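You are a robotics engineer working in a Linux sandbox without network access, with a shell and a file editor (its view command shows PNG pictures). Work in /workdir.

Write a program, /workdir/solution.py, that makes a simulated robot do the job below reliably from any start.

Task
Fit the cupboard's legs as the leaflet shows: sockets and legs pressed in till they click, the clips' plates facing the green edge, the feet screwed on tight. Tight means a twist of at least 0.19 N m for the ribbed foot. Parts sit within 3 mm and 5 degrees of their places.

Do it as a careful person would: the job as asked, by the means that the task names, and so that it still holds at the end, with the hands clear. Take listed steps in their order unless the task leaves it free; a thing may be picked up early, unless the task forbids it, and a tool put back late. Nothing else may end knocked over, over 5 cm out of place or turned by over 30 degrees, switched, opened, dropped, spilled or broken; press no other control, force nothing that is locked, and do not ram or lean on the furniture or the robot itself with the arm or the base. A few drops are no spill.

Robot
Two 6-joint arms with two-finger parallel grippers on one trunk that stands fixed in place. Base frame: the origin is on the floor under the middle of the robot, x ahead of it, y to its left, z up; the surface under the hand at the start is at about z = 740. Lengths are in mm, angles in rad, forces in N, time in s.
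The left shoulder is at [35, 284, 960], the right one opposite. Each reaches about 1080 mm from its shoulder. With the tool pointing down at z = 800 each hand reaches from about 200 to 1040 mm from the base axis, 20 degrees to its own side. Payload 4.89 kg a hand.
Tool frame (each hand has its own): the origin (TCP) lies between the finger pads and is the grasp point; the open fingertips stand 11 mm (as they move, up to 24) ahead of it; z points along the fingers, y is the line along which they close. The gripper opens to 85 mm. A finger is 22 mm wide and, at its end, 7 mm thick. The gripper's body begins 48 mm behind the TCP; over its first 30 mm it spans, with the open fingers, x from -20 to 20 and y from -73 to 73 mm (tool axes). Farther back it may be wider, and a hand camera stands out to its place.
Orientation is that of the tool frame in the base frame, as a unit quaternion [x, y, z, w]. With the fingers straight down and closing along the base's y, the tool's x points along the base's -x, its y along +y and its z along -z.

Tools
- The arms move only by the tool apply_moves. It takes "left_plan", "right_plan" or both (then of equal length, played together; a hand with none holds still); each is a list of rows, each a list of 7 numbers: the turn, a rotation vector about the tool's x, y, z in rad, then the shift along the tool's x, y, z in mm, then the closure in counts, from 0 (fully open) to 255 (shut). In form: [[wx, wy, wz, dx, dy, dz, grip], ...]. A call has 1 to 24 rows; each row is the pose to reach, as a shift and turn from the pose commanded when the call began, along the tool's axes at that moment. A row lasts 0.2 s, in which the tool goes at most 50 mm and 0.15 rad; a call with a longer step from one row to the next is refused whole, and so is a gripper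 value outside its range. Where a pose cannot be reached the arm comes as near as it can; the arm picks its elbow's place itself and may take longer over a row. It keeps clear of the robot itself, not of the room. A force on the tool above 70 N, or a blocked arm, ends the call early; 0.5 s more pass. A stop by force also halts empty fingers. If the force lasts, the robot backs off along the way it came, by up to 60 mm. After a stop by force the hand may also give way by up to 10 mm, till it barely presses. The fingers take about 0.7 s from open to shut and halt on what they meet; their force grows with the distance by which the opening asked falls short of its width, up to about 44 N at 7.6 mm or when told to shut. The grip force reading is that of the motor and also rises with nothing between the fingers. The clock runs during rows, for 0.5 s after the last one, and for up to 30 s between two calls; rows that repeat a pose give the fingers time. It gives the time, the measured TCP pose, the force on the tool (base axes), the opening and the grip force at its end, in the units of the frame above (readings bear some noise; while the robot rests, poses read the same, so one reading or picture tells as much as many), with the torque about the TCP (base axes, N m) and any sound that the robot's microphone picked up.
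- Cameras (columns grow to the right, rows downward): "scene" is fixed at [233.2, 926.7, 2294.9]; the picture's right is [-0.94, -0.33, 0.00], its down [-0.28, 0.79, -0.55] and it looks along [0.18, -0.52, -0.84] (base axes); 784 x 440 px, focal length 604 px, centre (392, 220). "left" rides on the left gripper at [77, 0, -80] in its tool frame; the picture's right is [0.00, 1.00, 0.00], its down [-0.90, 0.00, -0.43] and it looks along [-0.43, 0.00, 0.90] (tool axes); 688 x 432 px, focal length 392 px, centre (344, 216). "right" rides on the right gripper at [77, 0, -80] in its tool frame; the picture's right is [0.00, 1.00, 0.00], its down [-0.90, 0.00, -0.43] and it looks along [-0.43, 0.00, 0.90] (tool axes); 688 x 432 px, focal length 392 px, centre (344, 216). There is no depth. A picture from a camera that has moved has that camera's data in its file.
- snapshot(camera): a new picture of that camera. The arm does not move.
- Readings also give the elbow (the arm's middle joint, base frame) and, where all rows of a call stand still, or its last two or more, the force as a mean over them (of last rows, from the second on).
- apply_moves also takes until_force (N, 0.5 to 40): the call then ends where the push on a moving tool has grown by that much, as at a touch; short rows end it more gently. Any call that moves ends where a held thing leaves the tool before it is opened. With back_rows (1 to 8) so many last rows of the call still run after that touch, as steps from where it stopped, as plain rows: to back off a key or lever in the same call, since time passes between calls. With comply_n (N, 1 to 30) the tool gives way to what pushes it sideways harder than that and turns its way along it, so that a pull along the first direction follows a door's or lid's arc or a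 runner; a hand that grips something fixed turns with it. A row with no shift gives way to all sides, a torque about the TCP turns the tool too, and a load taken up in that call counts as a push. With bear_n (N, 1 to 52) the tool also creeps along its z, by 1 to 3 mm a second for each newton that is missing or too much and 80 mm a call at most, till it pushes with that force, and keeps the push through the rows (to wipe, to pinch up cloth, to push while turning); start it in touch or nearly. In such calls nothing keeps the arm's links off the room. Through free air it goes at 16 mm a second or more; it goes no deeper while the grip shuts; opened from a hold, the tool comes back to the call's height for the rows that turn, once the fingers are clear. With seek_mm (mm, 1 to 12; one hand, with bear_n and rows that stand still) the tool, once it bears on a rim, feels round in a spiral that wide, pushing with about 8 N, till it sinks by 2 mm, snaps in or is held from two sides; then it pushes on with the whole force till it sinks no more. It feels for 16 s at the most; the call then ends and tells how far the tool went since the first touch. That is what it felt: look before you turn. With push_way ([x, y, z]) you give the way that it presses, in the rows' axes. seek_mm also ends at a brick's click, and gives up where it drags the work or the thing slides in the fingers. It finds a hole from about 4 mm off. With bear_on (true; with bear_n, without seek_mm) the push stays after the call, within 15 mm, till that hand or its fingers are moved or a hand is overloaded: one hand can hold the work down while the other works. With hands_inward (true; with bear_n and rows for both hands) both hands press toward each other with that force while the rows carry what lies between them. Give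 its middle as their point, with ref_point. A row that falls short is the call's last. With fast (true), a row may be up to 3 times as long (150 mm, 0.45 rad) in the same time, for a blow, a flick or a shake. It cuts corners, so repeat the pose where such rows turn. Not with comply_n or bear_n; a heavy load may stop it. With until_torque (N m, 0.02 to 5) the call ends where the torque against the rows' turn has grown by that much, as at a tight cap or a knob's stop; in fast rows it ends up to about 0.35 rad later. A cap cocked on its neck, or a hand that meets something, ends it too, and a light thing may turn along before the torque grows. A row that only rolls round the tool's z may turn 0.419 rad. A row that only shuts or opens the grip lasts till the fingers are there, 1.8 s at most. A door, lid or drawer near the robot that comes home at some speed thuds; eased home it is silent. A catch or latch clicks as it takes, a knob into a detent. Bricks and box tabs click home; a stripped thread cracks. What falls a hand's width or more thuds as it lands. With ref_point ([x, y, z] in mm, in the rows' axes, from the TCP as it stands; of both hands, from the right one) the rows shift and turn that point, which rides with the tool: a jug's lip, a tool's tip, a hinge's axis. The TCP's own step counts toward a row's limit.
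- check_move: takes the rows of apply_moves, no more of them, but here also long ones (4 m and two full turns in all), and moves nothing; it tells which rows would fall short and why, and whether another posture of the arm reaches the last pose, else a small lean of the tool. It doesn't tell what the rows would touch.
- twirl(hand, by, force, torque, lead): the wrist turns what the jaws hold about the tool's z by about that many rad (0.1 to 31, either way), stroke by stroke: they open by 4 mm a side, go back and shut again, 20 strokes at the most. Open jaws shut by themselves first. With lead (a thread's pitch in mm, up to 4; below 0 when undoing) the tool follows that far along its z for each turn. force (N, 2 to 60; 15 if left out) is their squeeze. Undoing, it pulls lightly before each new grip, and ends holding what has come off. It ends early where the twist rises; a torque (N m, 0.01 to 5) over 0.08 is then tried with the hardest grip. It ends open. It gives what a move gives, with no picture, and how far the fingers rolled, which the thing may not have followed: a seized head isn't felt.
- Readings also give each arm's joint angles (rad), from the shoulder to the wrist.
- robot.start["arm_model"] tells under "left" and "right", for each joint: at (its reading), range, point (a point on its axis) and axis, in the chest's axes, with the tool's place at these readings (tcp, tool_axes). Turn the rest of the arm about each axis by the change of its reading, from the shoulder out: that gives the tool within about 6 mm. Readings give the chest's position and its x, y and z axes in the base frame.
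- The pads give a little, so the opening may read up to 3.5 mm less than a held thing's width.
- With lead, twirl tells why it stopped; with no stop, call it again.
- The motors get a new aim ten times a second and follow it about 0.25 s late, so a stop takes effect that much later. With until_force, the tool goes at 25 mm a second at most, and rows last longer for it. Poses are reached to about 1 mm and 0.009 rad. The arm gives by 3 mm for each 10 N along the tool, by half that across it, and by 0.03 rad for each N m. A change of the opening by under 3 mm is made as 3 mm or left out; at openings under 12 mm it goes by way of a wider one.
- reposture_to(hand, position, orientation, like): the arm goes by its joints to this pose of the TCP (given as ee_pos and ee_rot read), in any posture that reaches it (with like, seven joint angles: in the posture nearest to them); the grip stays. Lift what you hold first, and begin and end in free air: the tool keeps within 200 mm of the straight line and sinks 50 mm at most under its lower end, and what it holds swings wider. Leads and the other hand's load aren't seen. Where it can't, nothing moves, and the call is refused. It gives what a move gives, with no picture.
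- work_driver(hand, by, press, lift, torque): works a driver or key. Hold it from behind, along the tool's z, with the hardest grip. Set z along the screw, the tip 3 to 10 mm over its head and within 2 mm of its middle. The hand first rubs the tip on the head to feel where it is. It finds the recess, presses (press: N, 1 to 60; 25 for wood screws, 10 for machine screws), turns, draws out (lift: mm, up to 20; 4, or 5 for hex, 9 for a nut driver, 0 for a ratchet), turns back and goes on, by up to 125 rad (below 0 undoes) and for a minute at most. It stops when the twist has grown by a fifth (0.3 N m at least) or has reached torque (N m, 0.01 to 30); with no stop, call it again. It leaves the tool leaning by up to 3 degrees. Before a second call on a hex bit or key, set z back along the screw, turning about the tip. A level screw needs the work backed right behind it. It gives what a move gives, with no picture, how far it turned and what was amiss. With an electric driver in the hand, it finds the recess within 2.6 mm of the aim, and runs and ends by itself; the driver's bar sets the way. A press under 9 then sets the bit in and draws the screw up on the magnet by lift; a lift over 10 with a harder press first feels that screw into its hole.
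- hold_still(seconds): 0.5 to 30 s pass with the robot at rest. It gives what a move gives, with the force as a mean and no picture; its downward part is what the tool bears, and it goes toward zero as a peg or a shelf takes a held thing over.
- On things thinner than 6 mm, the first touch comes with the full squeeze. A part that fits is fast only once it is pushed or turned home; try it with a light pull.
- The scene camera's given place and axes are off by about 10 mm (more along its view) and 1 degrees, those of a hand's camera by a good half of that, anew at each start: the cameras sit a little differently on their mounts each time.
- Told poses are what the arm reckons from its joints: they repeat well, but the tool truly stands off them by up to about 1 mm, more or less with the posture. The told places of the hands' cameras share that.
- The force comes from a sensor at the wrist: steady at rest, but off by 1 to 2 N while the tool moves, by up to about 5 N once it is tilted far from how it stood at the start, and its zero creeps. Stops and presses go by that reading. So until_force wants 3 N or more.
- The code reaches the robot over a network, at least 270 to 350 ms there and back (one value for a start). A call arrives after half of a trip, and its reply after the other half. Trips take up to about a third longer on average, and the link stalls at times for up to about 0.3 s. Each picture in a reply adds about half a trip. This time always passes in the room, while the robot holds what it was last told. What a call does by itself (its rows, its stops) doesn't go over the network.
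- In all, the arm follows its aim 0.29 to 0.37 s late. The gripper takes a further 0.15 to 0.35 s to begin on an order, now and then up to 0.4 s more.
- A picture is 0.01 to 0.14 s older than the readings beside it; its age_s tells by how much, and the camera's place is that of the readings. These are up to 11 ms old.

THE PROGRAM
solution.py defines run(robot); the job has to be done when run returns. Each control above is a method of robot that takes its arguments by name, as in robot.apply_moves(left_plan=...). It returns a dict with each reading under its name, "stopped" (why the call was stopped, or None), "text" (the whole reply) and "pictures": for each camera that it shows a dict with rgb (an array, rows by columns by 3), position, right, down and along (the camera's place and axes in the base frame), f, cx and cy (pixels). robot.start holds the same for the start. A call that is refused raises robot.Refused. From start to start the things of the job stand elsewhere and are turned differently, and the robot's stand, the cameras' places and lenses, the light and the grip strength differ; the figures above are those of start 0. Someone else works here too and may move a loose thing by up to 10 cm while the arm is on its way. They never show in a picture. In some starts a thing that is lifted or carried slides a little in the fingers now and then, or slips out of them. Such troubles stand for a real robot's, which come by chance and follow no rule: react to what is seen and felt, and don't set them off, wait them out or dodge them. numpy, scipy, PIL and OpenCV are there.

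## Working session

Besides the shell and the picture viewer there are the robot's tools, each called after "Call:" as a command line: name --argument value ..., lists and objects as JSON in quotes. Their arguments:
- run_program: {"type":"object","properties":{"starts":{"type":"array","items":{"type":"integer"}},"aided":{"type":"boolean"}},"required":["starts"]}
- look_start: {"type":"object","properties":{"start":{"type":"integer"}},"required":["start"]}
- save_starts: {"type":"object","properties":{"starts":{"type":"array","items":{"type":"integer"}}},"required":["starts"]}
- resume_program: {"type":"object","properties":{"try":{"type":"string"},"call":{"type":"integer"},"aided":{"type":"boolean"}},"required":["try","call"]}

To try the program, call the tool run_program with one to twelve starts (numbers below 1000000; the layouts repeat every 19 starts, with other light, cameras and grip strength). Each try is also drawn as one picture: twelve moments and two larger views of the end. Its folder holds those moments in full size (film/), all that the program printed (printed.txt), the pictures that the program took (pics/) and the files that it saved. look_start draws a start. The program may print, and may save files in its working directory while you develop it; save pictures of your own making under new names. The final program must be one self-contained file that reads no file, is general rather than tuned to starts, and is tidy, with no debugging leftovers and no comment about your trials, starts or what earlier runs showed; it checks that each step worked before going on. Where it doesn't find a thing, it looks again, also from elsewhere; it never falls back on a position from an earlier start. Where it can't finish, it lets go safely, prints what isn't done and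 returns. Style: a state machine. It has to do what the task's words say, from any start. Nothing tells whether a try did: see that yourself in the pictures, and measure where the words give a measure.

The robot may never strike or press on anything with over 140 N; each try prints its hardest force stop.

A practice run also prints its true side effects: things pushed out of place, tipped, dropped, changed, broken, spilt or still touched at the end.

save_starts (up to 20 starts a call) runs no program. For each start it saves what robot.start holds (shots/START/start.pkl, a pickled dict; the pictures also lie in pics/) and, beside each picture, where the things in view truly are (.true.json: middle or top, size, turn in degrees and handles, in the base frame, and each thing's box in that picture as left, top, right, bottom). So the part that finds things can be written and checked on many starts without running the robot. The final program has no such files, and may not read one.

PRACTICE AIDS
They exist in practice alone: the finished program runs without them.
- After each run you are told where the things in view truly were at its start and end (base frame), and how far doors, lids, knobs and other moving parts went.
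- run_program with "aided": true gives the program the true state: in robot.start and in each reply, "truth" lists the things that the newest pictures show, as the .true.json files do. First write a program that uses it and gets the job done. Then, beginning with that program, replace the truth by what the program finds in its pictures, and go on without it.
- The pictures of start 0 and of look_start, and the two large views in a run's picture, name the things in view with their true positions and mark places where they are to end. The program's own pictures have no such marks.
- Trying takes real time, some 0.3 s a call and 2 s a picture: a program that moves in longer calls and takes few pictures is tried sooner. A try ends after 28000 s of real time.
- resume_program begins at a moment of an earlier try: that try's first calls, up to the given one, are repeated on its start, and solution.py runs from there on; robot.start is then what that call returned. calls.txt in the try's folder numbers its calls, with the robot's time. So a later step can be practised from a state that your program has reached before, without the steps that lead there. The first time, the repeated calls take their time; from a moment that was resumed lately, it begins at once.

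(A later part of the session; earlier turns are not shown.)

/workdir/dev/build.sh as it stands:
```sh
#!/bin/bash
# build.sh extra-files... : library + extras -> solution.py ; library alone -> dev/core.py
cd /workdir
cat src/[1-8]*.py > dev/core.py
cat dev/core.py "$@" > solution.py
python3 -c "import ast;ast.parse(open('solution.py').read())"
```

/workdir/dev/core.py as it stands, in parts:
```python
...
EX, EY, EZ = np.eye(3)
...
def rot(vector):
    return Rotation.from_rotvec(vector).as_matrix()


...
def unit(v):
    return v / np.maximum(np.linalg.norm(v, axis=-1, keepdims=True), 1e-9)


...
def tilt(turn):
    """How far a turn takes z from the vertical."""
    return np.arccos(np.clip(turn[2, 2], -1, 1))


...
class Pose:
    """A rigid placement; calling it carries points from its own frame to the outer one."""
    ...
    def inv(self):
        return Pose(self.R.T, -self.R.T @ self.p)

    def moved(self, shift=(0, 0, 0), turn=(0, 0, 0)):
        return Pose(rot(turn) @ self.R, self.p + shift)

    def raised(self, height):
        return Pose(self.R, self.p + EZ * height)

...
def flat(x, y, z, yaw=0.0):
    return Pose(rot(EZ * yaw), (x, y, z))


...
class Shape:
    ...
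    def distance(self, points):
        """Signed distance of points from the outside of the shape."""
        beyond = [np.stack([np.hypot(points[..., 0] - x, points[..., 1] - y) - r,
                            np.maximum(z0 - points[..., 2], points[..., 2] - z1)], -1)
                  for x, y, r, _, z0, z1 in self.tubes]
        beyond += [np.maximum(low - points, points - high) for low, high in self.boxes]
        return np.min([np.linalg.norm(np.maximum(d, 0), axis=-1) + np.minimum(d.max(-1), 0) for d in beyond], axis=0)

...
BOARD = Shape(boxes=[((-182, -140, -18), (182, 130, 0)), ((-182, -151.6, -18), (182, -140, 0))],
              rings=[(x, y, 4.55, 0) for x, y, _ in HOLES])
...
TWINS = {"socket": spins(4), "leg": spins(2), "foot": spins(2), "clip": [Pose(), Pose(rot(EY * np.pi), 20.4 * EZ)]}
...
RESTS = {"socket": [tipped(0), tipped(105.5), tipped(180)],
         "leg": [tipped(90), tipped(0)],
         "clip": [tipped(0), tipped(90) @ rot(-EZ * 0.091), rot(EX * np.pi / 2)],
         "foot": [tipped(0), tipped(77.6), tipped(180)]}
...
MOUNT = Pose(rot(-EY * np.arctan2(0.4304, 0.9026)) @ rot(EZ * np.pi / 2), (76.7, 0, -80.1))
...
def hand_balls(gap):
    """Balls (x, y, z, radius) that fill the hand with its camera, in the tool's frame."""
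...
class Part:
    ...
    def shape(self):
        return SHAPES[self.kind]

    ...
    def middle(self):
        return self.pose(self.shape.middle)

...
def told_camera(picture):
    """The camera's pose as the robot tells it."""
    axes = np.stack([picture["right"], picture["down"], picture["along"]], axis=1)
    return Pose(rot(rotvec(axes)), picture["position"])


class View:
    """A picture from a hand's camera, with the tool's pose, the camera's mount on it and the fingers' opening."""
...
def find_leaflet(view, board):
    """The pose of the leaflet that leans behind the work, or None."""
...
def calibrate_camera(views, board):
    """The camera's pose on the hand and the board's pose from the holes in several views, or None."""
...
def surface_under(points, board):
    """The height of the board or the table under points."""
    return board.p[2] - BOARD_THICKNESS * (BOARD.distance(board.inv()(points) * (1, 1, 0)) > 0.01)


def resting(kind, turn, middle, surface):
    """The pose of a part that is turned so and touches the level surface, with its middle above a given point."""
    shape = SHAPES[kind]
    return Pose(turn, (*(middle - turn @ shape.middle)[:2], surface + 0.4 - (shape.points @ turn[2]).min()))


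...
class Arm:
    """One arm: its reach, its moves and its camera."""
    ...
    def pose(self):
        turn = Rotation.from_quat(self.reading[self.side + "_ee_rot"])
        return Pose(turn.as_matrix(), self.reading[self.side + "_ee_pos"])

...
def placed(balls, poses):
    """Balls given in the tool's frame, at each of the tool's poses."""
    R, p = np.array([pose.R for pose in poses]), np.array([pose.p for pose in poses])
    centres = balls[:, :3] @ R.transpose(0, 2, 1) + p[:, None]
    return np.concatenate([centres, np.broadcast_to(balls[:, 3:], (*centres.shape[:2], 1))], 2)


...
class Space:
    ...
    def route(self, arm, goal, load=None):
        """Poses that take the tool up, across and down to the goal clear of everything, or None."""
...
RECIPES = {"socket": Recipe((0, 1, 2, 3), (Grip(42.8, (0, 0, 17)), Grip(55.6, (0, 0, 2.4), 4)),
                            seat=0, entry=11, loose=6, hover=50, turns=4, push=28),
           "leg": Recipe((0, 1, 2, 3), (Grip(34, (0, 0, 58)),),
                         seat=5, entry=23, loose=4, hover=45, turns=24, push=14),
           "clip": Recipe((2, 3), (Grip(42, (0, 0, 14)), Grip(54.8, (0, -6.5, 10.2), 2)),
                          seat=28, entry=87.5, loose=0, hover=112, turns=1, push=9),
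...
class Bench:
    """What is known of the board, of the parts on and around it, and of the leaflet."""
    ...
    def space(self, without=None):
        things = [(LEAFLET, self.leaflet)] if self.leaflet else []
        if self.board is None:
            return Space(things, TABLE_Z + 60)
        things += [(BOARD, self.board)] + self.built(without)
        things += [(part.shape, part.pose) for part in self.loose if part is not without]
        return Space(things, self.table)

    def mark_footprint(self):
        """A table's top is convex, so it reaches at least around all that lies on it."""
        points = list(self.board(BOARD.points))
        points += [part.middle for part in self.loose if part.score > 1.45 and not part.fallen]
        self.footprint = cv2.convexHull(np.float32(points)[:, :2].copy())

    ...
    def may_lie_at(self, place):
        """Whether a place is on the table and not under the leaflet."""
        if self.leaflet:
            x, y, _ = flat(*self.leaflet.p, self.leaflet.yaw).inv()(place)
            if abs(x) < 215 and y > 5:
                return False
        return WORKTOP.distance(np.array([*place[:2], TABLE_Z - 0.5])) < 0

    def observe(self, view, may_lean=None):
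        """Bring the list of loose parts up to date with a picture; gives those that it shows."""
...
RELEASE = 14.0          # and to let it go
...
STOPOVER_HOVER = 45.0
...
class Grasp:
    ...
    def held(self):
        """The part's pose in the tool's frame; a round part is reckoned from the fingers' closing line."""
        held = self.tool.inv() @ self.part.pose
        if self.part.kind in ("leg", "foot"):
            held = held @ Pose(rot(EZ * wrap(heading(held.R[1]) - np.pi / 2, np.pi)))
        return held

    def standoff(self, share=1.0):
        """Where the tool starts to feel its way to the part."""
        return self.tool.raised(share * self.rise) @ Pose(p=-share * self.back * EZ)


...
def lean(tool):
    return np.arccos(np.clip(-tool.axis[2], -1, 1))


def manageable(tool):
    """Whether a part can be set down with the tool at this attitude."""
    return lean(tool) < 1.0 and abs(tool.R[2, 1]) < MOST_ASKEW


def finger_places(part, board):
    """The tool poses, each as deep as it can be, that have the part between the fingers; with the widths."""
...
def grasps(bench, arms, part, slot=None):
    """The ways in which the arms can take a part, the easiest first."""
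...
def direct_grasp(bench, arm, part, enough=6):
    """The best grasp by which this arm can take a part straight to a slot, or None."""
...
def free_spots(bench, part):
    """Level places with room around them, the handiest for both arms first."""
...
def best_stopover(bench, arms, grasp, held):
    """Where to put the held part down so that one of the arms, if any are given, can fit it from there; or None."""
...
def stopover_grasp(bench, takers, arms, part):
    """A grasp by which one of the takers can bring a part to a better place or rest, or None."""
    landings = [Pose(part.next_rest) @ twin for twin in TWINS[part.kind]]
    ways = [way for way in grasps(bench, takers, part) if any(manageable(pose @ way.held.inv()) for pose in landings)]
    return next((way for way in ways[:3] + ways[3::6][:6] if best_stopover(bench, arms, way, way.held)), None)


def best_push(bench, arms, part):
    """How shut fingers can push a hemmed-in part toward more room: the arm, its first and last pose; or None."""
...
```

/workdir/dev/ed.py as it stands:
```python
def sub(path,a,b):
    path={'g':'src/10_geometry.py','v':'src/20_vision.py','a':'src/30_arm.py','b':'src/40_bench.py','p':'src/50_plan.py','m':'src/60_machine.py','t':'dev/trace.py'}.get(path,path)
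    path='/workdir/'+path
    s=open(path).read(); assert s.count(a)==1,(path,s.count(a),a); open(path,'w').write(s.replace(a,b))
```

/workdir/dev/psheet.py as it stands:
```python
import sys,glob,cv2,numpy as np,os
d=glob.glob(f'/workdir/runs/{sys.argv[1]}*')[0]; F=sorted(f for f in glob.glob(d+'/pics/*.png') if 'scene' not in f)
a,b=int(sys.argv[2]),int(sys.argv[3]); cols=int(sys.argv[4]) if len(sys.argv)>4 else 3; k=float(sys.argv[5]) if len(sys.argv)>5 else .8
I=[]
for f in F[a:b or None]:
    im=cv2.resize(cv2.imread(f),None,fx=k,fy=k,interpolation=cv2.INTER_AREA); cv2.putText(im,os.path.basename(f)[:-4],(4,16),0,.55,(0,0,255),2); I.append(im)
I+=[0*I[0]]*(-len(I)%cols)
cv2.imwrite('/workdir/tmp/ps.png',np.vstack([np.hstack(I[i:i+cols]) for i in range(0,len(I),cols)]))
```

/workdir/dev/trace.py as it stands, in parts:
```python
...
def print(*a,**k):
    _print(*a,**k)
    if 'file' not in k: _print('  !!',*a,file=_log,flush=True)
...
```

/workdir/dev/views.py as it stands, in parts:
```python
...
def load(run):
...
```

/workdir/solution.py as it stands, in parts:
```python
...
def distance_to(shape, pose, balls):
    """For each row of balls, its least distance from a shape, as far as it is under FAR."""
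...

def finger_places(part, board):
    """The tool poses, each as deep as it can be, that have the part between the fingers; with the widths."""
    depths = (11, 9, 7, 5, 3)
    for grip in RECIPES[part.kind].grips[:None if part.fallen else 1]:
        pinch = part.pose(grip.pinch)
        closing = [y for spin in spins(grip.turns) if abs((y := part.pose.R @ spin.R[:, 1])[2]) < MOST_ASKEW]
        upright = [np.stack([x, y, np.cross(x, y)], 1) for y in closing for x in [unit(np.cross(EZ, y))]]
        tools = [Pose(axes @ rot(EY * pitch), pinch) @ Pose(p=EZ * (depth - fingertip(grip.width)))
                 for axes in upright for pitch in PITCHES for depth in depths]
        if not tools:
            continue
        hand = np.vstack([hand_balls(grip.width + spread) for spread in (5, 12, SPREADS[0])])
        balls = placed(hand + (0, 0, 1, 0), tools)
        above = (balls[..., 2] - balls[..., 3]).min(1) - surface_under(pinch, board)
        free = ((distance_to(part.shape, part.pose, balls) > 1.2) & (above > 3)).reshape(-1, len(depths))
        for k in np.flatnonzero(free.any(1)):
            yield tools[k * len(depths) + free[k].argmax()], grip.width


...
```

View /workdir/tmp/ps.png

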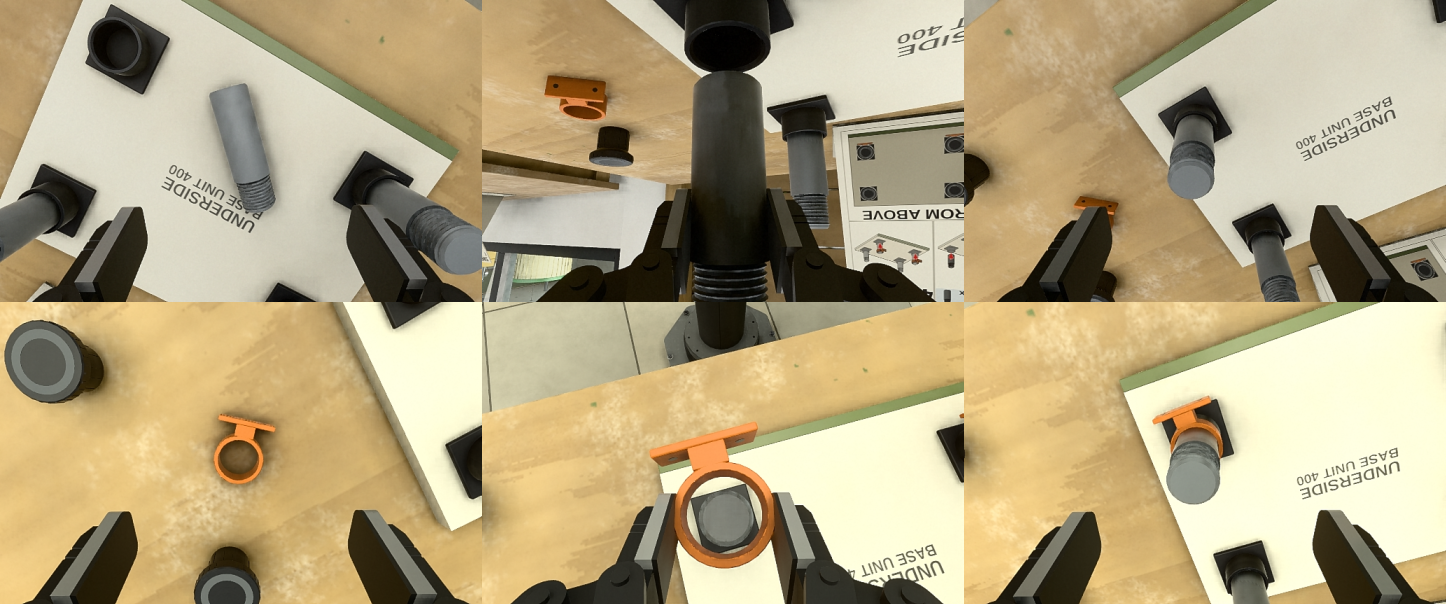

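Call:
run_program --starts '[55,56,57,58,59]'

```text
start 55: the program ran to its end; ended at 1673 s after 463 calls; force stops 0; side effects: none; picture: runs/039_start55/film.png
truly, at the start (base frame, mm): cupboard base middle [669.0, 34.0, 749.0], turned -92.0 degrees; orange plinth clip middle [751.0, 326.0, 750.0], turned 176.0 degrees; orange plinth clip middle [738.0, -299.0, 750.0], turned -134.0 degrees; leg socket middle [546.0, 434.0, 759.0], turned -79.0 degrees; grey leg middle [851.0, 136.0, 757.0], turned -93.0 degrees; ribbed foot middle [870.0, 239.0, 763.0], turned 95.0 degrees; leg socket middle [707.0, -415.0, 759.0], turned 124.0 degrees; grey leg middle [884.0, -121.0, 757.0], turned -117.0 degrees; ribbed foot middle [636.0, -237.0, 763.0], turned 127.0 degrees; leg socket middle [700.0, 488.0, 759.0], turned -58.0 degrees; grey leg middle [866.0, 324.0, 757.0], turned 104.0 degrees; ribbed foot middle [787.0, 413.0, 763.0], turned 96.0 degrees; leg socket middle [590.0, -347.0, 759.0], turned 118.0 degrees; grey leg middle [870.0, -270.0, 757.0], turned -95.0 degrees; ribbed foot middle [483.0, -268.0, 763.0], turned -51.0 degrees
truly, at the end (base frame, mm): cupboard base middle [666.0, 34.0, 749.0], turned -92.0 degrees; orange plinth clip middle [594.0, 166.0, 796.0], turned -91.0 degrees; orange plinth clip middle [587.0, -94.0, 796.0], turned -92.0 degrees; leg socket middle [761.0, 161.0, 767.0], turned -92.0 degrees; grey leg middle [601.0, 166.0, 818.0], turned -137.0 degrees; ribbed foot middle [761.0, 161.0, 867.0], turned 108.0 degrees; leg socket middle [593.0, -94.0, 767.0], turned 178.0 degrees; grey leg middle [753.0, -99.0, 818.0], turned -165.0 degrees; ribbed foot middle [601.0, 166.0, 867.0], turned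 -166.0 degrees; leg socket middle [601.0, 166.0, 767.0], turned -2.0 degrees; grey leg middle [761.0, 161.0, 818.0], turned 164.0 degrees; ribbed foot middle [752.0, -99.0, 867.0], turned 74.0 degrees; leg socket middle [753.0, -99.0, 767.0], turned 178.0 degrees; grey leg middle [593.0, -94.0, 818.0], turned -167.0 degrees; ribbed foot middle [593.0, -94.0, 867.0], turned -30.0 degrees
grasp: the fingers met something beside the socket
carry: the left arm did not get where it was sent (stopped in row 14 (left hand): the held thing left the tool; the commanded pose is now the measured one)
carry: the left arm did not get where it was sent (stopped in row 6 (left hand): the held thing left the tool; the commanded pose is now the measured one)
all parts are fitted

start 56: the program ran to its end; ended at 1571 s after 443 calls; force stops 0; side effects: none; picture: runs/039_start56/film.png
truly, at the start (base frame, mm): cupboard base middle [690.0, -4.0, 749.0], turned 170.0 degrees; orange plinth clip middle [860.0, 286.0, 750.0], turned -102.0 degrees; orange plinth clip middle [898.0, -292.0, 750.0], turned -72.0 degrees; leg socket middle [498.0, 224.0, 759.0], turned -157.0 degrees; grey leg middle [741.0, 260.0, 757.0], turned 59.0 degrees; ribbed foot middle [715.0, 408.0, 763.0], turned 85.0 degrees; leg socket middle [553.0, -440.0, 759.0], turned 119.0 degrees; grey leg middle [744.0, -353.0, 757.0], turned -45.0 degrees; ribbed foot middle [482.0, -333.0, 763.0], turned -52.0 degrees; leg socket middle [950.0, 321.0, 759.0], turned 106.0 degrees; grey leg middle [581.0, 295.0, 757.0], turned -79.0 degrees; ribbed foot middle [649.0, 262.0, 763.0], turned -173.0 degrees; leg socket middle [580.0, -291.0, 759.0], turned 43.0 degrees; grey leg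 middle [847.0, -221.0, 757.0], turned -33.0 degrees; ribbed foot middle [1005.0, -240.0, 763.0], turned -43.0 degrees
truly, at the end (base frame, mm): cupboard base middle [689.0, -4.0, 749.0], turned 170.0 degrees; orange plinth clip middle [830.0, 48.0, 796.0], turned 170.0 degrees; orange plinth clip middle [574.0, 93.0, 796.0], turned 170.0 degrees; leg socket middle [573.0, 87.0, 767.0], turned 170.0 degrees; grey leg middle [829.0, 42.0, 818.0], turned 170.0 degrees; ribbed foot middle [573.0, 87.0, 867.0], turned 71.0 degrees; leg socket middle [546.0, -71.0, 767.0], turned 170.0 degrees; grey leg middle [802.0, -115.0, 818.0], turned -173.0 degrees; ribbed foot middle [802.0, -115.0, 867.0], turned -20.0 degrees; leg socket middle [829.0, 42.0, 767.0], turned 80.0 degrees; grey leg middle [573.0, 87.0, 818.0], turned -154.0 degrees; ribbed foot middle [829.0, 42.0, 867.0], turned 171.0 degrees; leg socket middle [802.0, -115.0, 767.0], turned 80.0 degrees; grey leg middle [546.0, -71.0, 818.0], turned 131.0 degrees; ribbed foot middle [546.0, -71.0, 867.0], turned 126.0 degrees
all parts are fitted

start 57: the program ran to its end; ended at 1461 s after 426 calls; force stops 0; side effects: none; picture: runs/039_start57/film.png
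truly, at the start (base frame, mm): cupboard base middle [661.0, -70.0, 749.0], turned -91.0 degrees; orange plinth clip middle [780.0, 358.0, 750.0], turned -92.0 degrees; orange plinth clip middle [681.0, -528.0, 750.0], turned 177.0 degrees; leg socket middle [732.0, 206.0, 759.0], turned 70.0 degrees; grey leg middle [625.0, 175.0, 757.0], turned -27.0 degrees; ribbed foot middle [543.0, 376.0, 763.0], turned 40.0 degrees; leg socket middle [451.0, -130.0, 759.0], turned 21.0 degrees; grey leg middle [562.0, -351.0, 757.0], turned -6.0 degrees; ribbed foot middle [457.0, -252.0, 763.0], turned -30.0 degrees; leg socket middle [455.0, 113.0, 759.0], turned 51.0 degrees; grey leg middle [823.0, 196.0, 757.0], turned -114.0 degrees; ribbed foot middle [582.0, 263.0, 763.0], turned -53.0 degrees; leg socket middle [517.0, -483.0, 759.0], turned -137.0 degrees; grey leg middle [850.0, -322.0, 757.0], turned -7.0 degrees; ribbed foot middle [782.0, -438.0, 763.0], turned 129.0 degrees
truly, at the end (base frame, mm): cupboard base middle [660.0, -70.0, 749.0], turned -91.0 degrees; orange plinth clip middle [587.0, 62.0, 796.0], turned -90.0 degrees; orange plinth clip middle [582.0, -198.0, 796.0], turned -91.0 degrees; leg socket middle [753.0, 59.0, 766.0], turned 89.0 degrees; grey leg middle [594.0, 61.0, 818.0], turned 165.0 degrees; ribbed foot middle [594.0, 61.0, 868.0], turned 5.0 degrees; leg socket middle [588.0, -198.0, 767.0], turned -1.0 degrees; grey leg middle [749.0, -201.0, 818.0], turned -166.0 degrees; ribbed foot middle [588.0, -198.0, 867.0], turned -8.0 degrees; leg socket middle [594.0, 62.0, 767.0], turned -1.0 degrees; grey leg middle [753.0, 59.0, 818.0], turned -151.0 degrees; ribbed foot middle [753.0, 59.0, 867.0], turned -74.0 degrees;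 leg socket middle [748.0, -201.0, 767.0], turned -91.0 degrees; grey leg middle [588.0, -198.0, 818.0], turned -157.0 degrees; ribbed foot middle [749.0, -201.0, 867.0], turned 154.0 degrees
all parts are fitted

start 58: the program ran to its end; ended at 1548 s after 456 calls; force stops 0; side effects: none; picture: runs/039_start58/film.png
truly, at the start (base frame, mm): cupboard base middle [631.0, 50.0, 749.0], turned -90.0 degrees; orange plinth clip middle [759.0, 289.0, 750.0], turned 133.0 degrees; orange plinth clip middle [821.0, -125.0, 750.0], turned 144.0 degrees; leg socket middle [581.0, 349.0, 759.0], turned 39.0 degrees; grey leg middle [770.0, 389.0, 757.0], turned -167.0 degrees; ribbed foot middle [666.0, 293.0, 763.0], turned -91.0 degrees; leg socket middle [440.0, -267.0, 759.0], turned -174.0 degrees; grey leg middle [912.0, -235.0, 757.0], turned 75.0 degrees; ribbed foot middle [546.0, -245.0, 763.0], turned 164.0 degrees; leg socket middle [493.0, 296.0, 759.0], turned -87.0 degrees; grey leg middle [830.0, 239.0, 757.0], turned -96.0 degrees; ribbed foot middle [595.0, 458.0, 763.0], turned -169.0 degrees; leg socket middle [789.0, -211.0, 759.0], turned 171.0 degrees; grey leg middle [651.0, -282.0, 757.0], turned -109.0 degrees; ribbed foot middle [434.0, -82.0, 763.0], turned 39.0 degrees
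truly, at the end (base frame, mm): cupboard base middle [630.0, 50.0, 749.0], turned -90.0 degrees; orange plinth clip middle [555.0, 180.0, 796.0], turned -90.0 degrees; orange plinth clip middle [634.0, -220.0, 762.0], turned -147.0 degrees; leg socket middle [721.0, 180.0, 766.0], turned 0.0 degrees; grey leg middle [561.0, 180.0, 818.0], turned -15.0 degrees; ribbed foot middle [666.0, 293.0, 763.0], turned -91.0 degrees; leg socket middle [561.0, -80.0, 766.0], turned 180.0 degrees; grey leg middle [561.0, -80.0, 818.0], turned 159.0 degrees; ribbed foot middle [546.0, -245.0, 763.0], turned 164.0 degrees; leg socket middle [561.0, 180.0, 766.0], turned -90.0 degrees; grey leg middle [721.0, 180.0, 818.0], turned 165.0 degrees; ribbed foot middle [595.0, 458.0, 763.0], turned -169.0 degrees; leg socket middle [721.0, -80.0, 766.0], turned 180.0 degrees; grey leg middle [721.0, -80.0, 818.0], turned -164.0 degrees; ribbed foot middle [434.0, -82.0, 763.0], turned 39.0 degrees
carry: the left arm did not get where it was sent (stopped in row 5 (left hand): the held thing left the tool; the commanded pose is now the measured one)
grasp: the fingers did not close on the clip
carry: the right arm did not get where it was sent (stopped in row 5 (right hand): the held thing left the tool; the commanded pose is now the measured one)
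no clip can be found or taken
not done: clip, foot, foot, foot, foot

start 59: the program ran to its end; ended at 1547 s after 435 calls; force stops 0; side effects: none; picture: runs/039_start59/film.png
truly, at the start (base frame, mm): cupboard base middle [731.0, -100.0, 749.0], turned -90.0 degrees; orange plinth clip middle [556.0, 135.0, 750.0], turned -99.0 degrees; orange plinth clip middle [538.0, -254.0, 750.0], turned 97.0 degrees; leg socket middle [682.0, 352.0, 759.0], turned 144.0 degrees; grey leg middle [920.0, -46.0, 757.0], turned -113.0 degrees; ribbed foot middle [641.0, 168.0, 763.0], turned -161.0 degrees; leg socket middle [610.0, -431.0, 759.0], turned 134.0 degrees; grey leg middle [963.0, -336.0, 757.0], turned 33.0 degrees; ribbed foot middle [751.0, -340.0, 763.0], turned -125.0 degrees; leg socket middle [768.0, 336.0, 759.0], turned -2.0 degrees; grey leg middle [842.0, 143.0, 757.0], turned 146.0 degrees; ribbed foot middle [967.0, 230.0, 763.0], turned 43.0 degrees; leg socket middle [646.0, -552.0, 759.0], turned 118.0 degrees; grey leg middle [931.0, -185.0, 757.0], turned -80.0 degrees; ribbed foot middle [630.0, -344.0, 763.0], turned -84.0 degrees
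truly, at the end (base frame, mm): cupboard base middle [732.0, -100.0, 749.0], turned -90.0 degrees; orange plinth clip middle [656.0, 29.0, 796.0], turned -92.0 degrees; orange plinth clip middle [656.0, -231.0, 796.0], turned -90.0 degrees; leg socket middle [823.0, 29.0, 766.0], turned 90.0 degrees; grey leg middle [663.0, 30.0, 818.0], turned -144.0 degrees; ribbed foot middle [663.0, 30.0, 867.0], turned -149.0 degrees; leg socket middle [822.0, -231.0, 767.0], turned 180.0 degrees; grey leg middle [662.0, -230.0, 818.0], turned 168.0 degrees; ribbed foot middle [822.0, -231.0, 867.0], turned -115.0 degrees; leg socket middle [663.0, 30.0, 767.0], turned 0.0 degrees; grey leg middle [823.0, 29.0, 818.0], turned 176.0 degrees; ribbed foot middle [823.0, 29.0, 867.0], turned 38.0 degrees; leg socket middle [662.0, -230.0, 767.0], turned 180.0 degrees; grey leg middle [822.0, -231.0, 818.0], turned -180.0 degrees; ribbed foot middle [662.0, -230.0, 867.0], turned -75.0 degrees
all parts are fitted
```

```bash
cd /workdir; ls runs/039_start58/pics/*.png | grep -v scene | wc -l; ls runs/039_start58/pics/*t.png | xargs -n1 basename | sed 's/.png//' | tail -n +57 | tr '\n' ' '; python3 dev/psheet.py 039_start58 58 70 4 0.6
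```

```text
110
309_left 316_left 320_right 328_right 330_right 339_right 341_right 343_right 345_right 347_right 351_left 353_left 355_left 357_left 360_right 369_right 371_right 379_right 383_right 385_right 387_right 389_right 392_left 395_left 397_left 399_left 402_right 411_right 413_right 421_right 423_right 425_right 428_right 431_right 434_left 436_left 438_left 440_left 444_right 452_right 455_right 465_right 467_right 470_right 473_right 475_right 479_left 481_left 483_left 485_left 488_right 496_right 499_right 507_right 
```

View /workdir/tmp/ps.png

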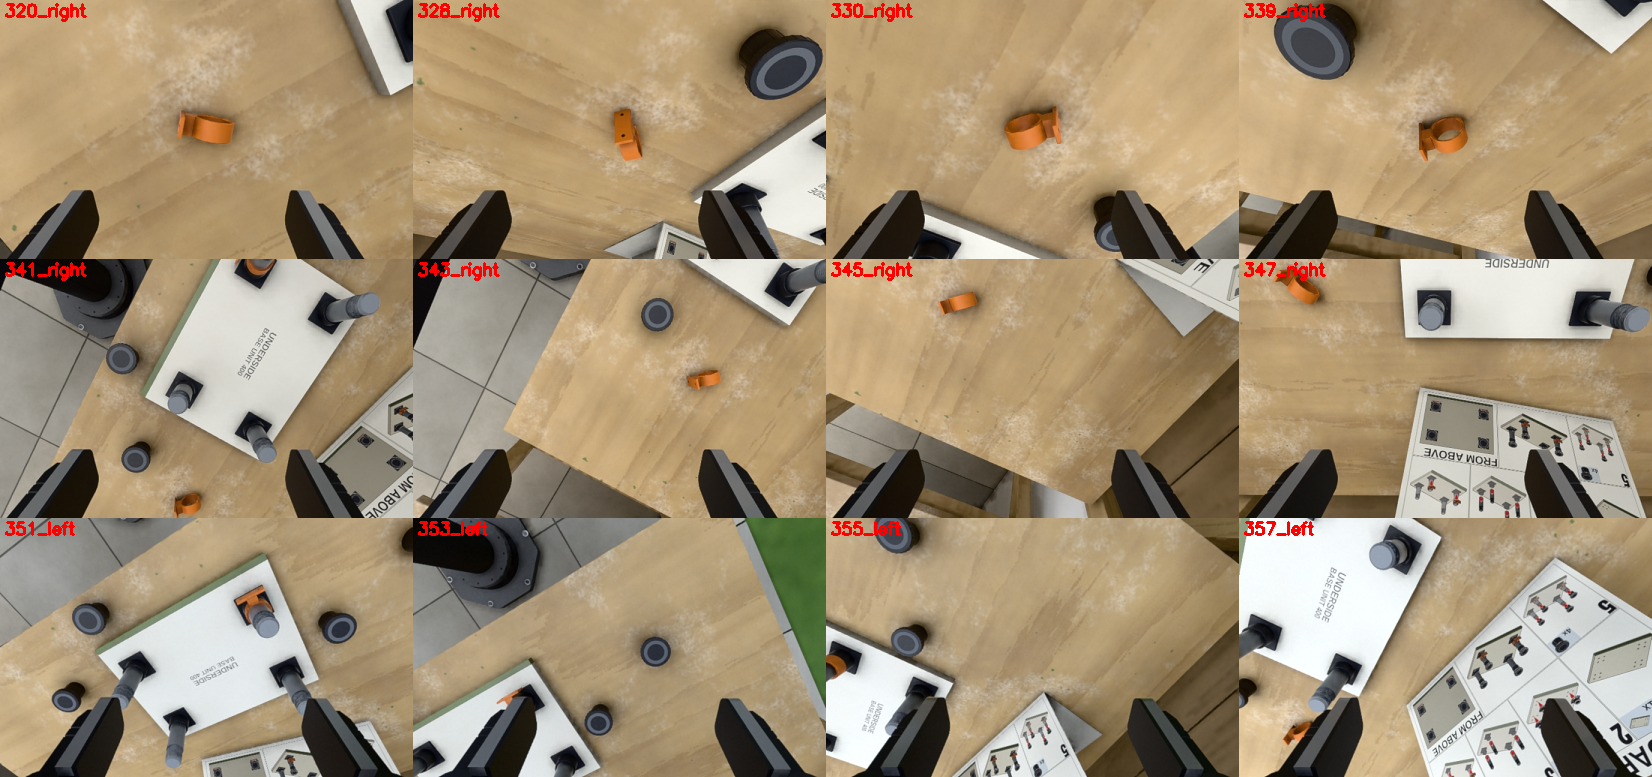

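```bash
cd /workdir/dev; cat > t20.py <<'EOF'
from views import *
import json,os,core
D='/workdir/runs/039_start58/pics/'
def pic(f,gap=85,mount=MOUNT):
    j=json.load(open(D+f+'.json')); j['rgb']=cv2.imread(D+f+'.png')[...,::-1]
    return View(j,told_camera(j)@MOUNT.inv(),mount,gap)
A=[os.path.basename(f)[:-4] for f in sorted(glob.glob(D+'*t.png'))]; A=[a for a in A if not a.startswith('000')]
class R: start=pickle.load(open('/workdir/shots/1/start.pkl','rb'))
arms=[Arm(R,s) for s in('left','right')]
if not os.path.exists('/workdir/tmp/b58.pkl'):
    b=Bench(); mount={}
    for side in('right','left'):
        V=[pic(f) for f in [a for a in A if side in a][:9]]; ahead=V.pop(4)
        mount[side],b.board=calibrate_camera(V,flat(641,50,758,np.radians(-90))); ahead.mount=mount[side]
        b.leaflet=find_leaflet(ahead,b.board) or b.leaflet
        for v in V: b.observe(v)
    b.mark_footprint()
    pickle.dump((mount,b.board,b.leaflet,b.loose,b.footprint),open('/workdir/tmp/b58.pkl','wb'))
b=Bench(); mount,b.board,b.leaflet,b.loose,b.footprint=pickle.load(open('/workdir/tmp/b58.pkl','rb'))
b.loose=[p for p in b.loose if p.kind=='foot']
for s in b.slots[:8]+[s for s in b.slots[8:10] if b.board(s.corner)[1]>0]: s.filled=s.fast=s.done=True
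if __name__=='__main__':
  for f in ('320_right','330_right','360_right','371_right','402_right','413_right','444_right','488_right'):
    b.loose=[p for p in b.loose if p.kind=='foot']
    P=[p for p in b.observe(pic(f,85,mount[f[4:]]),'clip') if p.kind=='clip']
    for p in P:
        G=grasps(b,arms,p); L=[Pose(p.next_rest)@t for t in TWINS['clip']]
        W=[w for w in G if any(manageable(q@w.held.inv()) for q in L)]
        print(f,p.middle,'tilt %.0f'%np.degrees(tilt(p.pose.R)),'y',p.pose.R[:,1],'%.2f'%p.score,'places',len(list(finger_places(p,b.board))),'grasps',len(G),'landable',len(W),'stopover',bool(stopover_grasp(b,arms,arms,p)))
  print('spots',np.array(free_spots(b,p))[:,:2].round().tolist()[:12],len(free_spots(b,p)))
EOF
timeout 550 python3 t20.py
```

```text
320_right [ 705.22 -310.43  762.67] tilt 90 y [ 0.66  0.75 -0.09] 1.81 places 22 grasps 46 landable 24 stopover False
330_right [ 697.99 -303.79  762.48] tilt 90 y [ 0.68  0.72 -0.09] 1.70 places 22 grasps 48 landable 24 stopover False
360_right [ 691.17 -295.22  762.65] tilt 90 y [ 0.69  0.71 -0.09] 1.78 places 22 grasps 48 landable 24 stopover False
371_right [ 683.51 -288.44  762.67] tilt 90 y [ 0.71  0.7  -0.09] 1.68 places 22 grasps 48 landable 24 stopover False
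402_right [ 676.89 -280.13  762.6 ] tilt 90 y [ 0.72  0.69 -0.09] 1.66 places 22 grasps 48 landable 24 stopover False
413_right [ 669.39 -268.26  762.62] tilt 90 y [ 0.72  0.68 -0.09] 1.59 places 22 grasps 48 landable 24 stopover False
444_right [ 660.34 -258.27  762.6 ] tilt 90 y [ 0.73  0.68 -0.09] 1.69 places 22 grasps 44 landable 20 stopover False
488_right [ 646.25 -239.66  762.75] tilt 90 y [ 0.8   0.59 -0.09] 1.78 places 22 grasps 44 landable 14 stopover False
spots [[642.0, 50.0], [587.0, 50.0], [642.0, 5.0], [697.0, 50.0], [642.0, 95.0], [587.0, 5.0], [697.0, 5.0], [587.0, 95.0], [697.0, 95.0], [680.0, -210.0], [715.0, -210.0], [750.0, -210.0]] 29
```

```bash
cd /workdir/dev; cat > t21.py <<'EOF'
from t20 import *
p=[p for p in b.observe(pic('320_right',85,mount['right']),'clip') if p.kind=='clip'][0]
G=grasps(b,arms,p); L=[Pose(p.next_rest)@t for t in TWINS['clip']]
W=[w for w in G if any(manageable(q@w.held.inv()) for q in L)]
for k,w in enumerate(W):
    out=[]
    for t in TWINS['clip']:
        tool=resting('clip',p.next_rest,np.zeros(3),0)@t@w.held.inv()
        if manageable(tool):
            B=[placed(hand_balls(o),[tool])[0] for o in(w.width,w.width+RELEASE)]
            out.append('land lean %.2f camz %.2f gap %s'%(lean(tool),tool.R[2,0],np.array([(x[:,2]-x[:,3]).min() for x in B])))
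    print(k,w.arm.side,w.width,w.opening,'lean %.2f'%lean(w.tool),'cost %.1f'%w.cost,out,bool(best_stopover(b,arms,w,w.held)))
EOF
timeout 550 python3 t21.py
```

```text
0 right 54.8 74.8 lean 0.70 cost 2.1 ['land lean 0.87 camz -0.76 gap [-5.83 -5.83]'] False
1 right 54.8 74.8 lean 0.70 cost 2.3 ['land lean 0.87 camz -0.76 gap [-5.85 -5.85]'] False
2 right 54.8 74.8 lean 0.79 cost 2.4 ['land lean 0.79 camz -0.71 gap [-3.7  -1.19]'] False
3 right 54.8 74.8 lean 0.79 cost 2.6 ['land lean 0.79 camz -0.71 gap [-3.7  -1.19]'] False
4 right 54.8 74.8 lean 0.70 cost 2.8 ['land lean 0.87 camz 0.76 gap [-3.66 -1.38]'] False
5 right 54.8 74.8 lean 0.90 cost 2.8 ['land lean 0.67 camz -0.62 gap [-3.63 -0.85]'] False
6 right 54.8 74.8 lean 0.90 cost 3.0 ['land lean 0.67 camz -0.62 gap [-3.63 -0.85]'] False
7 right 54.8 74.8 lean 0.70 cost 3.1 ['land lean 0.87 camz 0.76 gap [-3.66 -1.38]'] False
8 right 54.8 74.8 lean 0.79 cost 3.2 ['land lean 0.79 camz 0.71 gap [-3.7  -1.19]'] False
9 right 54.8 74.8 lean 0.79 cost 3.5 ['land lean 0.79 camz 0.71 gap [-3.7  -1.19]'] False
10 right 54.8 63.8 lean 0.70 cost 3.6 ['land lean 0.87 camz -0.76 gap [-5.83 -5.83]'] False
11 right 54.8 63.8 lean 0.70 cost 3.8 ['land lean 0.87 camz -0.76 gap [-5.85 -5.85]'] False
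12 right 54.8 63.8 lean 0.79 cost 3.9 ['land lean 0.79 camz -0.71 gap [-3.7  -1.19]'] False
13 right 54.8 63.8 lean 0.79 cost 4.1 ['land lean 0.79 camz -0.71 gap [-3.7  -1.19]'] False
14 right 54.8 74.8 lean 0.90 cost 4.1 ['land lean 0.67 camz 0.62 gap [-0.5   2.28]'] False
15 right 54.8 74.8 lean 0.90 cost 4.2 ['land lean 0.67 camz 0.62 gap [-0.5   2.28]'] False
16 right 54.8 63.8 lean 0.70 cost 4.3 ['land lean 0.87 camz 0.76 gap [-3.66 -1.38]'] False
17 right 54.8 63.8 lean 0.90 cost 4.3 ['land lean 0.67 camz -0.62 gap [-3.63 -0.85]'] False
18 right 54.8 63.8 lean 0.90 cost 4.5 ['land lean 0.67 camz -0.62 gap [-3.63 -0.85]'] False
19 right 54.8 63.8 lean 0.70 cost 4.6 ['land lean 0.87 camz 0.76 gap [-3.66 -1.38]'] False
20 right 54.8 63.8 lean 0.79 cost 4.7 ['land lean 0.79 camz 0.71 gap [-3.7  -1.19]'] False
21 right 54.8 63.8 lean 0.79 cost 5.0 ['land lean 0.79 camz 0.71 gap [-3.7  -1.19]'] False
22 right 54.8 63.8 lean 0.90 cost 5.6 ['land lean 0.67 camz 0.62 gap [-0.5   2.28]'] False
23 right 54.8 63.8 lean 0.90 cost 5.7 ['land lean 0.67 camz 0.62 gap [-0.5   2.28]'] False
```

```bash
cd /workdir/dev; cat > t22.py <<'EOF'
from t20 import *
import multiprocessing as mp,time
feet=list(b.loose)
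def one(a):
    kind,r,seed=a; rng=np.random.default_rng(seed)
    order=list(RECIPES); n=0
    for s in b.slots:
        on=order.index(s.kind)<order.index(kind)
        if s.kind==kind: n+=1; on=n==1
        s.filled=s.fast=s.done=on
    b.loose=list(feet); b.failed_grasps=[]
    while 1:
        x,y=rng.uniform(450,900),rng.uniform(-420,450); c=np.array([x,y,0.]); z=surface_under(c,b.board)
        turn=RESTS[kind][r] if r<len(RESTS[kind]) else rot(EX*rng.uniform(.25,.8)*rng.choice([-1,1]))@rot(EZ*rng.uniform(0,6.3))@RESTS[kind][0]
        spin=rot(EZ*np.pi/2*rng.integers(4)) if kind=='socket' else TWINS['clip'][rng.integers(2)].R if kind=='clip' else np.eye(3)
        p=Part(kind,resting(kind,rot(EZ*rng.uniform(0,6.3))@turn@spin,c,z),1.7)
        pts=p.pose(p.shape.skin)
        if b.may_lie_at(c+60*EX) and np.ptp(surface_under(pts,b.board))==0 and all(s.distance(q.inv()(pts)).min()>12 for s,q in b.space().things if s is not BOARD) and (z>b.table or BOARD.distance(b.board.inv()(pts)).min()>12): break
    b.loose.append(p)
    w=next((w for arm in arms if (w:=direct_grasp(b,arm,p,1))),None) or stopover_grasp(b,arms,arms,p)
    return kind,r,bool(w),p.middle.round().tolist(),round(np.degrees(tilt(p.pose.R))),w and w.width
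kinds=sys.argv[2:] or list(RECIPES)
jobs=[(k,r,s) for k in kinds for r in range(1,len(RESTS[k])+1) for s in range(int(sys.argv[1]))]
with mp.Pool(2) as P: R=P.map(one,jobs,1)
for k in kinds:
    for r in range(1,len(RESTS[k])+1):
        X=[x for x in R if x[:2]==(k,r)]; print(k,r if r<len(RESTS[k]) else 'lean',sum(x[2] for x in X),'/',len(X),{x[5] for x in X},[x[3:5] for x in X if not x[2]][:6])
EOF
time timeout 570 python3 t22.py 8
```

```text
socket 1 7 / 8 {None, 42.8} [([737.0, -185.0, 767.0], 106)]
socket 2 8 / 8 {55.6} []
socket lean 8 / 8 {42.8} []
leg 1 8 / 8 {34} []
leg lean 8 / 8 {34} []
clip 1 0 / 8 {None} [([737.0, -185.0, 763.0], 90), ([680.0, 407.0, 763.0], 90), ([475.0, -181.0, 763.0], 90), ([489.0, -214.0, 763.0], 90), ([529.0, 338.0, 763.0], 90), ([812.0, 283.0, 763.0], 90)]
clip 2 0 / 8 {None} [([737.0, -185.0, 769.0], 90), ([680.0, 407.0, 769.0], 90), ([475.0, -181.0, 769.0], 90), ([489.0, -214.0, 769.0], 90), ([529.0, 338.0, 769.0], 90), ([812.0, 283.0, 769.0], 90)]
clip lean 7 / 8 {None, 42, 54.8} [([731.0, 361.0, 763.0], 39)]
foot 1 8 / 8 {55.5} []
foot 2 8 / 8 {40.2} []
foot lean 8 / 8 {55.5} []
real	0m14.793s
user	0m28.692s
sys	0m0.322s
```

```bash
cd /workdir/dev; python3 - <<'EOF'
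from ed import sub
sub('p','''def finger_places(part, board):
    """The tool poses, each as deep as it can be, that have the part between the fingers; with the widths."""
    depths = (11, 9, 7, 5, 3)
''','''def underside(balls, move=Pose()):
    """For each row of balls, the height of its lowest point after the move."""
    return (move(balls[..., :3])[..., 2] - balls[..., 3]).min(-1)


def finger_places(part, board):
    """The tool poses, each as deep as it can be, that have the part between the fingers; with the widths."""
    depths = (11, 9, 7, 5, 3, 1)
    righted = resting(part.kind, part.next_rest, np.zeros(3), 0)
''')
sub('p','''        above = (balls[..., 2] - balls[..., 3]).min(1) - surface_under(pinch, board)
        free = ((distance_to(part.shape, part.pose, balls) > 1.2) & (above > 3)).reshape(-1, len(depths))
        for k in np.flatnonzero(free.any(1)):
            yield tools[k * len(depths) + free[k].argmax()], grip.width
''','''        free = (distance_to(part.shape, part.pose, balls) > 1.2) & (underside(balls) > surface_under(pinch, board) + 3)
        if part.fallen:     # the fingers must also stay off the table when it is put down the right way up
            free &= np.any([underside(balls, righted @ twin @ part.pose.inv()) > 1.5 for twin in TWINS[part.kind]], 0)
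        for k, row in enumerate(free.reshape(-1, len(depths))):
            if row.any():
                yield tools[k * len(depths) + row.argmax()], grip.width
''')
sub('p','depths = (11, 9, 7, 5, 3, 1)','depths = (11, 9, 7, 5, 3)')
EOF
cd ..; bash dev/build.sh; cp tmp/final_v3.py solution.py; cd dev; time timeout 570 python3 t22.py 24; python3 t21.py | head -8
```

```text
socket 1 20 / 24 {None, 42.8, 55.6} [([737.0, -185.0, 767.0], 106), ([880.0, -239.0, 767.0], 106), ([762.0, 290.0, 767.0], 106), ([615.0, -247.0, 767.0], 106)]
socket 2 24 / 24 {55.6} []
socket lean 24 / 24 {42.8} []
leg 1 24 / 24 {34} []
leg lean 21 / 24 {None, 34} [([811.0, -268.0, 768.0], 79), ([839.0, 324.0, 774.0], 73), ([830.0, 63.0, 778.0], 116)]
clip 1 23 / 24 {None, 54.8} [([739.0, 57.0, 781.0], 90)]
clip 2 18 / 24 {None, 42} [([812.0, 283.0, 769.0], 90), ([880.0, -239.0, 769.0], 90), ([839.0, 324.0, 769.0], 90), ([830.0, -280.0, 769.0], 90), ([630.0, 204.0, 787.0], 90), ([744.0, 323.0, 769.0], 90)]
clip lean 24 / 24 {42, 54.8} []
foot 1 23 / 24 {None, 55.5} [([487.0, 424.0, 766.0], 78)]
foot 2 21 / 24 {40.2, None} [([812.0, 283.0, 763.0], 180), ([837.0, 138.0, 763.0], 180), ([844.0, 323.0, 763.0], 180)]
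foot lean 24 / 24 {55.5} []
0 right 54.8 74.8 lean 0.79 cost 1.7 ['land lean 0.79 camz -0.71 gap [1.96 4.47]'] True
1 right 54.8 74.8 lean 0.79 cost 1.9 ['land lean 0.79 camz -0.71 gap [1.95 4.47]'] True
2 right 54.8 74.8 lean 0.70 cost 2.0 ['land lean 0.87 camz 0.76 gap [1.49 3.78]'] True
3 right 54.8 74.8 lean 0.90 cost 2.2 ['land lean 0.67 camz -0.62 gap [2.63 5.41]'] True
4 right 54.8 74.8 lean 0.70 cost 2.4 ['land lean 0.87 camz 0.76 gap [1.49 3.78]'] True
5 right 54.8 74.8 lean 0.90 cost 2.4 ['land lean 0.67 camz -0.62 gap [2.63 5.41]'] True
6 right 54.8 74.8 lean 0.79 cost 2.7 ['land lean 0.79 camz 0.71 gap [1.95 4.47]'] True
7 right 54.8 74.8 lean 0.79 cost 2.8 ['land lean 0.79 camz 0.71 gap [1.96 4.47]'] True
real	0m11.067s
user	0m20.881s
sys	0m0.739s
```

```bash
cd /workdir/dev; python3 - <<'EOF'
s=open('t22.py').read()
a=s.index("    w=next((w for arm"); b=s.index("kinds=sys.argv")
s=s[:a]+'''    log=[]; start=p.middle.round().tolist()
    for step in range(10):
        if any(direct_grasp(b,arm,p,1) for arm in arms): return kind,r,True,start,''.join(log),len(log)
        w=stopover_grasp(b,arms,arms,p)
        if w:
            arm=w.arm; arm.aim=arm.hub; sp=b.space()
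            if not sp.route(arm,w.standoff()): log.append('r'); b.failed_grasps.append(w.tool); continue
            g=best_stopover(b,arms,w,w.held); b.loose.remove(p); arm.aim=w.tool.raised(30); arm.reading=dict(arm.reading); arm.reading[arm.side+'_finger_gap']=w.width
            load=w.held(p.shape.points); sp=b.space(); goal=(g.pose@w.held.inv()).raised(STOPOVER_HOVER)
            ok=sp.route(arm,goal,load)
            if not ok and sp.route(arm,arm.hub,load): arm.aim=arm.hub; ok=sp.route(arm,goal,load)
            arm.reading[arm.side+'_finger_gap']=85
            if not ok: return kind,r,False,start,''.join(log)+'R',0
            p=Part(kind,g.pose,2.); b.loose.append(p); log.append('s')
        else:
            plan=best_push(b,arms,p)
            if not plan: break
            p.pose=p.pose.moved(unit(plan[2].p-plan[1].p)*25); log.append('p')
    return kind,r,False,start,''.join(log),0
'''+s[b:].replace("{x[5] for x in X}","sorted({x[4] for x in X if x[2]})")
open('t23.py','w').write(s)
EOF
time timeout 570 python3 t23.py 40
```

```text
socket 1 36 / 40 ['pppps', 'pps', 's'] [([880.0, -239.0, 767.0], 'pppppppppp'), ([762.0, 290.0, 767.0], 'pppppppppp'), ([869.0, 267.0, 767.0], 'pppppppppp'), ([833.0, 350.0, 767.0], 'pppppppppp')]
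socket 2 40 / 40 ['ss'] []
socket lean 40 / 40 ['s'] []
leg 1 40 / 40 ['s'] []
leg lean 32 / 40 ['', 'ps', 's'] [([811.0, -268.0, 768.0], 'pppppppppp'), ([839.0, 324.0, 774.0], 'pppppppppp'), ([830.0, 63.0, 778.0], 'pppppppppp'), ([833.0, 350.0, 768.0], 'pppppppppp'), ([694.0, 103.0, 788.0], 'pppppppppp'), ([650.0, 75.0, 795.0], 'pppppppppp')]
clip 1 39 / 40 ['pppps', 'ppps', 's'] [([615.0, -247.0, 763.0], 'R')]
clip 2 36 / 40 ['ppppps', 'pppps', 'ppps', 'pps', 'ps', 's'] [([830.0, -280.0, 769.0], 'pppppppppp'), ([744.0, 323.0, 769.0], 'pppppppppp'), ([844.0, -206.0, 769.0], 'pppppppppp'), ([594.0, -28.0, 787.0], 'pppppppppp')]
clip lean 40 / 40 ['s'] []
foot 1 39 / 40 ['pps', 'ps', 's'] [([632.0, 174.0, 784.0], 'pppppppppp')]
foot 2 39 / 40 ['ppppss', 'pppss', 'ss'] [([632.0, 174.0, 781.0], 'pppppppppp')]
foot lean 40 / 40 ['s'] []
real	3m9.932s
user	6m12.883s
sys	0m2.928s
```

```bash
cd /workdir/dev; python3 - <<'EOF'
s=open('t22.py').read()
a=s.index("    w=next((w for arm")
open('t24.py','w').write(s[:a]+'''    if stopover_grasp(b,arms,arms,p) or not p.fallen: return
    G=grasps(b,arms,p); L=[Pose(p.next_rest)@t for t in TWINS[kind]]
    W=[w for w in G if any(manageable(q@w.held.inv()) for q in L)]
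    print(kind,r,seed,p.middle,'tilt %.0f'%np.degrees(tilt(p.pose.R)),'places',len(list(finger_places(p,b.board))),'grasps',len(G),'landable',len(W),'any stop',sum(bool(best_stopover(b,arms,w,w.held)) for w in W), W and [np.round((q@W[0].held.inv()).R[2],2) for q in L])
for k,r in(('leg',2),('socket',1),('clip',2),('foot',1),('foot',2)):
    for s in range(40): one((k,r,s))
print(b.leaflet.p)
''')
EOF
timeout 570 python3 t24.py
```

```text
leg 2 4 [ 810.86 -268.16  768.14] tilt 79 places 0 grasps 0 landable 0 any stop 0 []
leg 2 13 [839.16 324.11 773.89] tilt 73 places 0 grasps 0 landable 0 any stop 0 []
leg 2 15 [829.71  62.95 777.91] tilt 116 places 0 grasps 0 landable 0 any stop 0 []
leg 2 28 [833.33 349.86 768.5 ] tilt 79 places 0 grasps 0 landable 0 any stop 0 []
leg 2 32 [694.15 103.06 787.83] tilt 77 places 0 grasps 0 landable 0 any stop 0 []
leg 2 33 [649.64  74.59 795.14] tilt 69 places 0 grasps 0 landable 0 any stop 0 []
leg 2 35 [602.08 -21.11 794.03] tilt 113 places 0 grasps 0 landable 0 any stop 0 []
leg 2 36 [690.94 341.56 771.18] tilt 107 places 34 grasps 0 landable 0 any stop 0 []
leg 2 38 [ 668.59 -202.73  770.83] tilt 76 places 0 grasps 0 landable 0 any stop 0 []
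socket 1 0 [ 736.63 -185.29  766.91] tilt 106 places 14 grasps 0 landable 0 any stop 0 []
socket 1 10 [ 880.2  -239.32  766.91] tilt 106 places 14 grasps 0 landable 0 any stop 0 []
socket 1 15 [761.73 289.76 766.91] tilt 106 places 14 grasps 0 landable 0 any stop 0 []
socket 1 22 [ 614.86 -246.61  766.91] tilt 106 places 14 grasps 0 landable 0 any stop 0 []
socket 1 27 [869.05 267.01 766.91] tilt 106 places 14 grasps 0 landable 0 any stop 0 []
socket 1 28 [833.33 349.86 766.91] tilt 106 places 14 grasps 0 landable 0 any stop 0 []
clip 2 5 [812.25 282.91 768.68] tilt 90 places 21 grasps 0 landable 0 any stop 0 []
clip 2 10 [ 880.2  -239.32  768.68] tilt 90 places 21 grasps 0 landable 0 any stop 0 []
clip 2 13 [839.16 324.11 768.68] tilt 90 places 21 grasps 0 landable 0 any stop 0 []
clip 2 17 [ 830.28 -279.95  768.68] tilt 90 places 21 grasps 2 landable 0 any stop 0 []
clip 2 18 [629.69 204.15 786.68] tilt 90 places 21 grasps 4 landable 0 any stop 0 []
clip 2 23 [744.01 322.51 768.68] tilt 90 places 21 grasps 4 landable 0 any stop 0 []
clip 2 30 [802.21 334.79 768.68] tilt 90 places 21 grasps 2 landable 0 any stop 0 []
clip 2 34 [451.81 338.79 768.68] tilt 90 places 21 grasps 0 landable 0 any stop 0 []
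clip 2 35 [602.08 -21.11 786.68] tilt 90 places 21 grasps 0 landable 0 any stop 0 []
clip 2 36 [ 843.91 -205.93  768.68] tilt 90 places 21 grasps 0 landable 0 any stop 0 []
clip 2 37 [593.53 -28.42 786.68] tilt 90 places 21 grasps 0 landable 0 any stop 0 []
foot 1 18 [487.23 423.7  765.68] tilt 78 places 30 grasps 8 landable 0 any stop 0 []
foot 1 35 [602.08 -21.11 783.68] tilt 78 places 30 grasps 2 landable 0 any stop 0 []
foot 1 36 [631.52 174.21 783.68] tilt 78 places 30 grasps 4 landable 0 any stop 0 []
foot 2 5 [812.25 282.91 763.48] tilt 180 places 24 grasps 0 landable 0 any stop 0 []
foot 2 14 [837.05 137.95 763.48] tilt 180 places 24 grasps 0 landable 0 any stop 0 []
foot 2 16 [843.58 323.02 763.48] tilt 180 places 24 grasps 10 landable 0 any stop 0 []
foot 2 36 [631.52 174.21 781.48] tilt 180 places 24 grasps 0 landable 0 any stop 0 []
[915.17  94.18 743.55]
```

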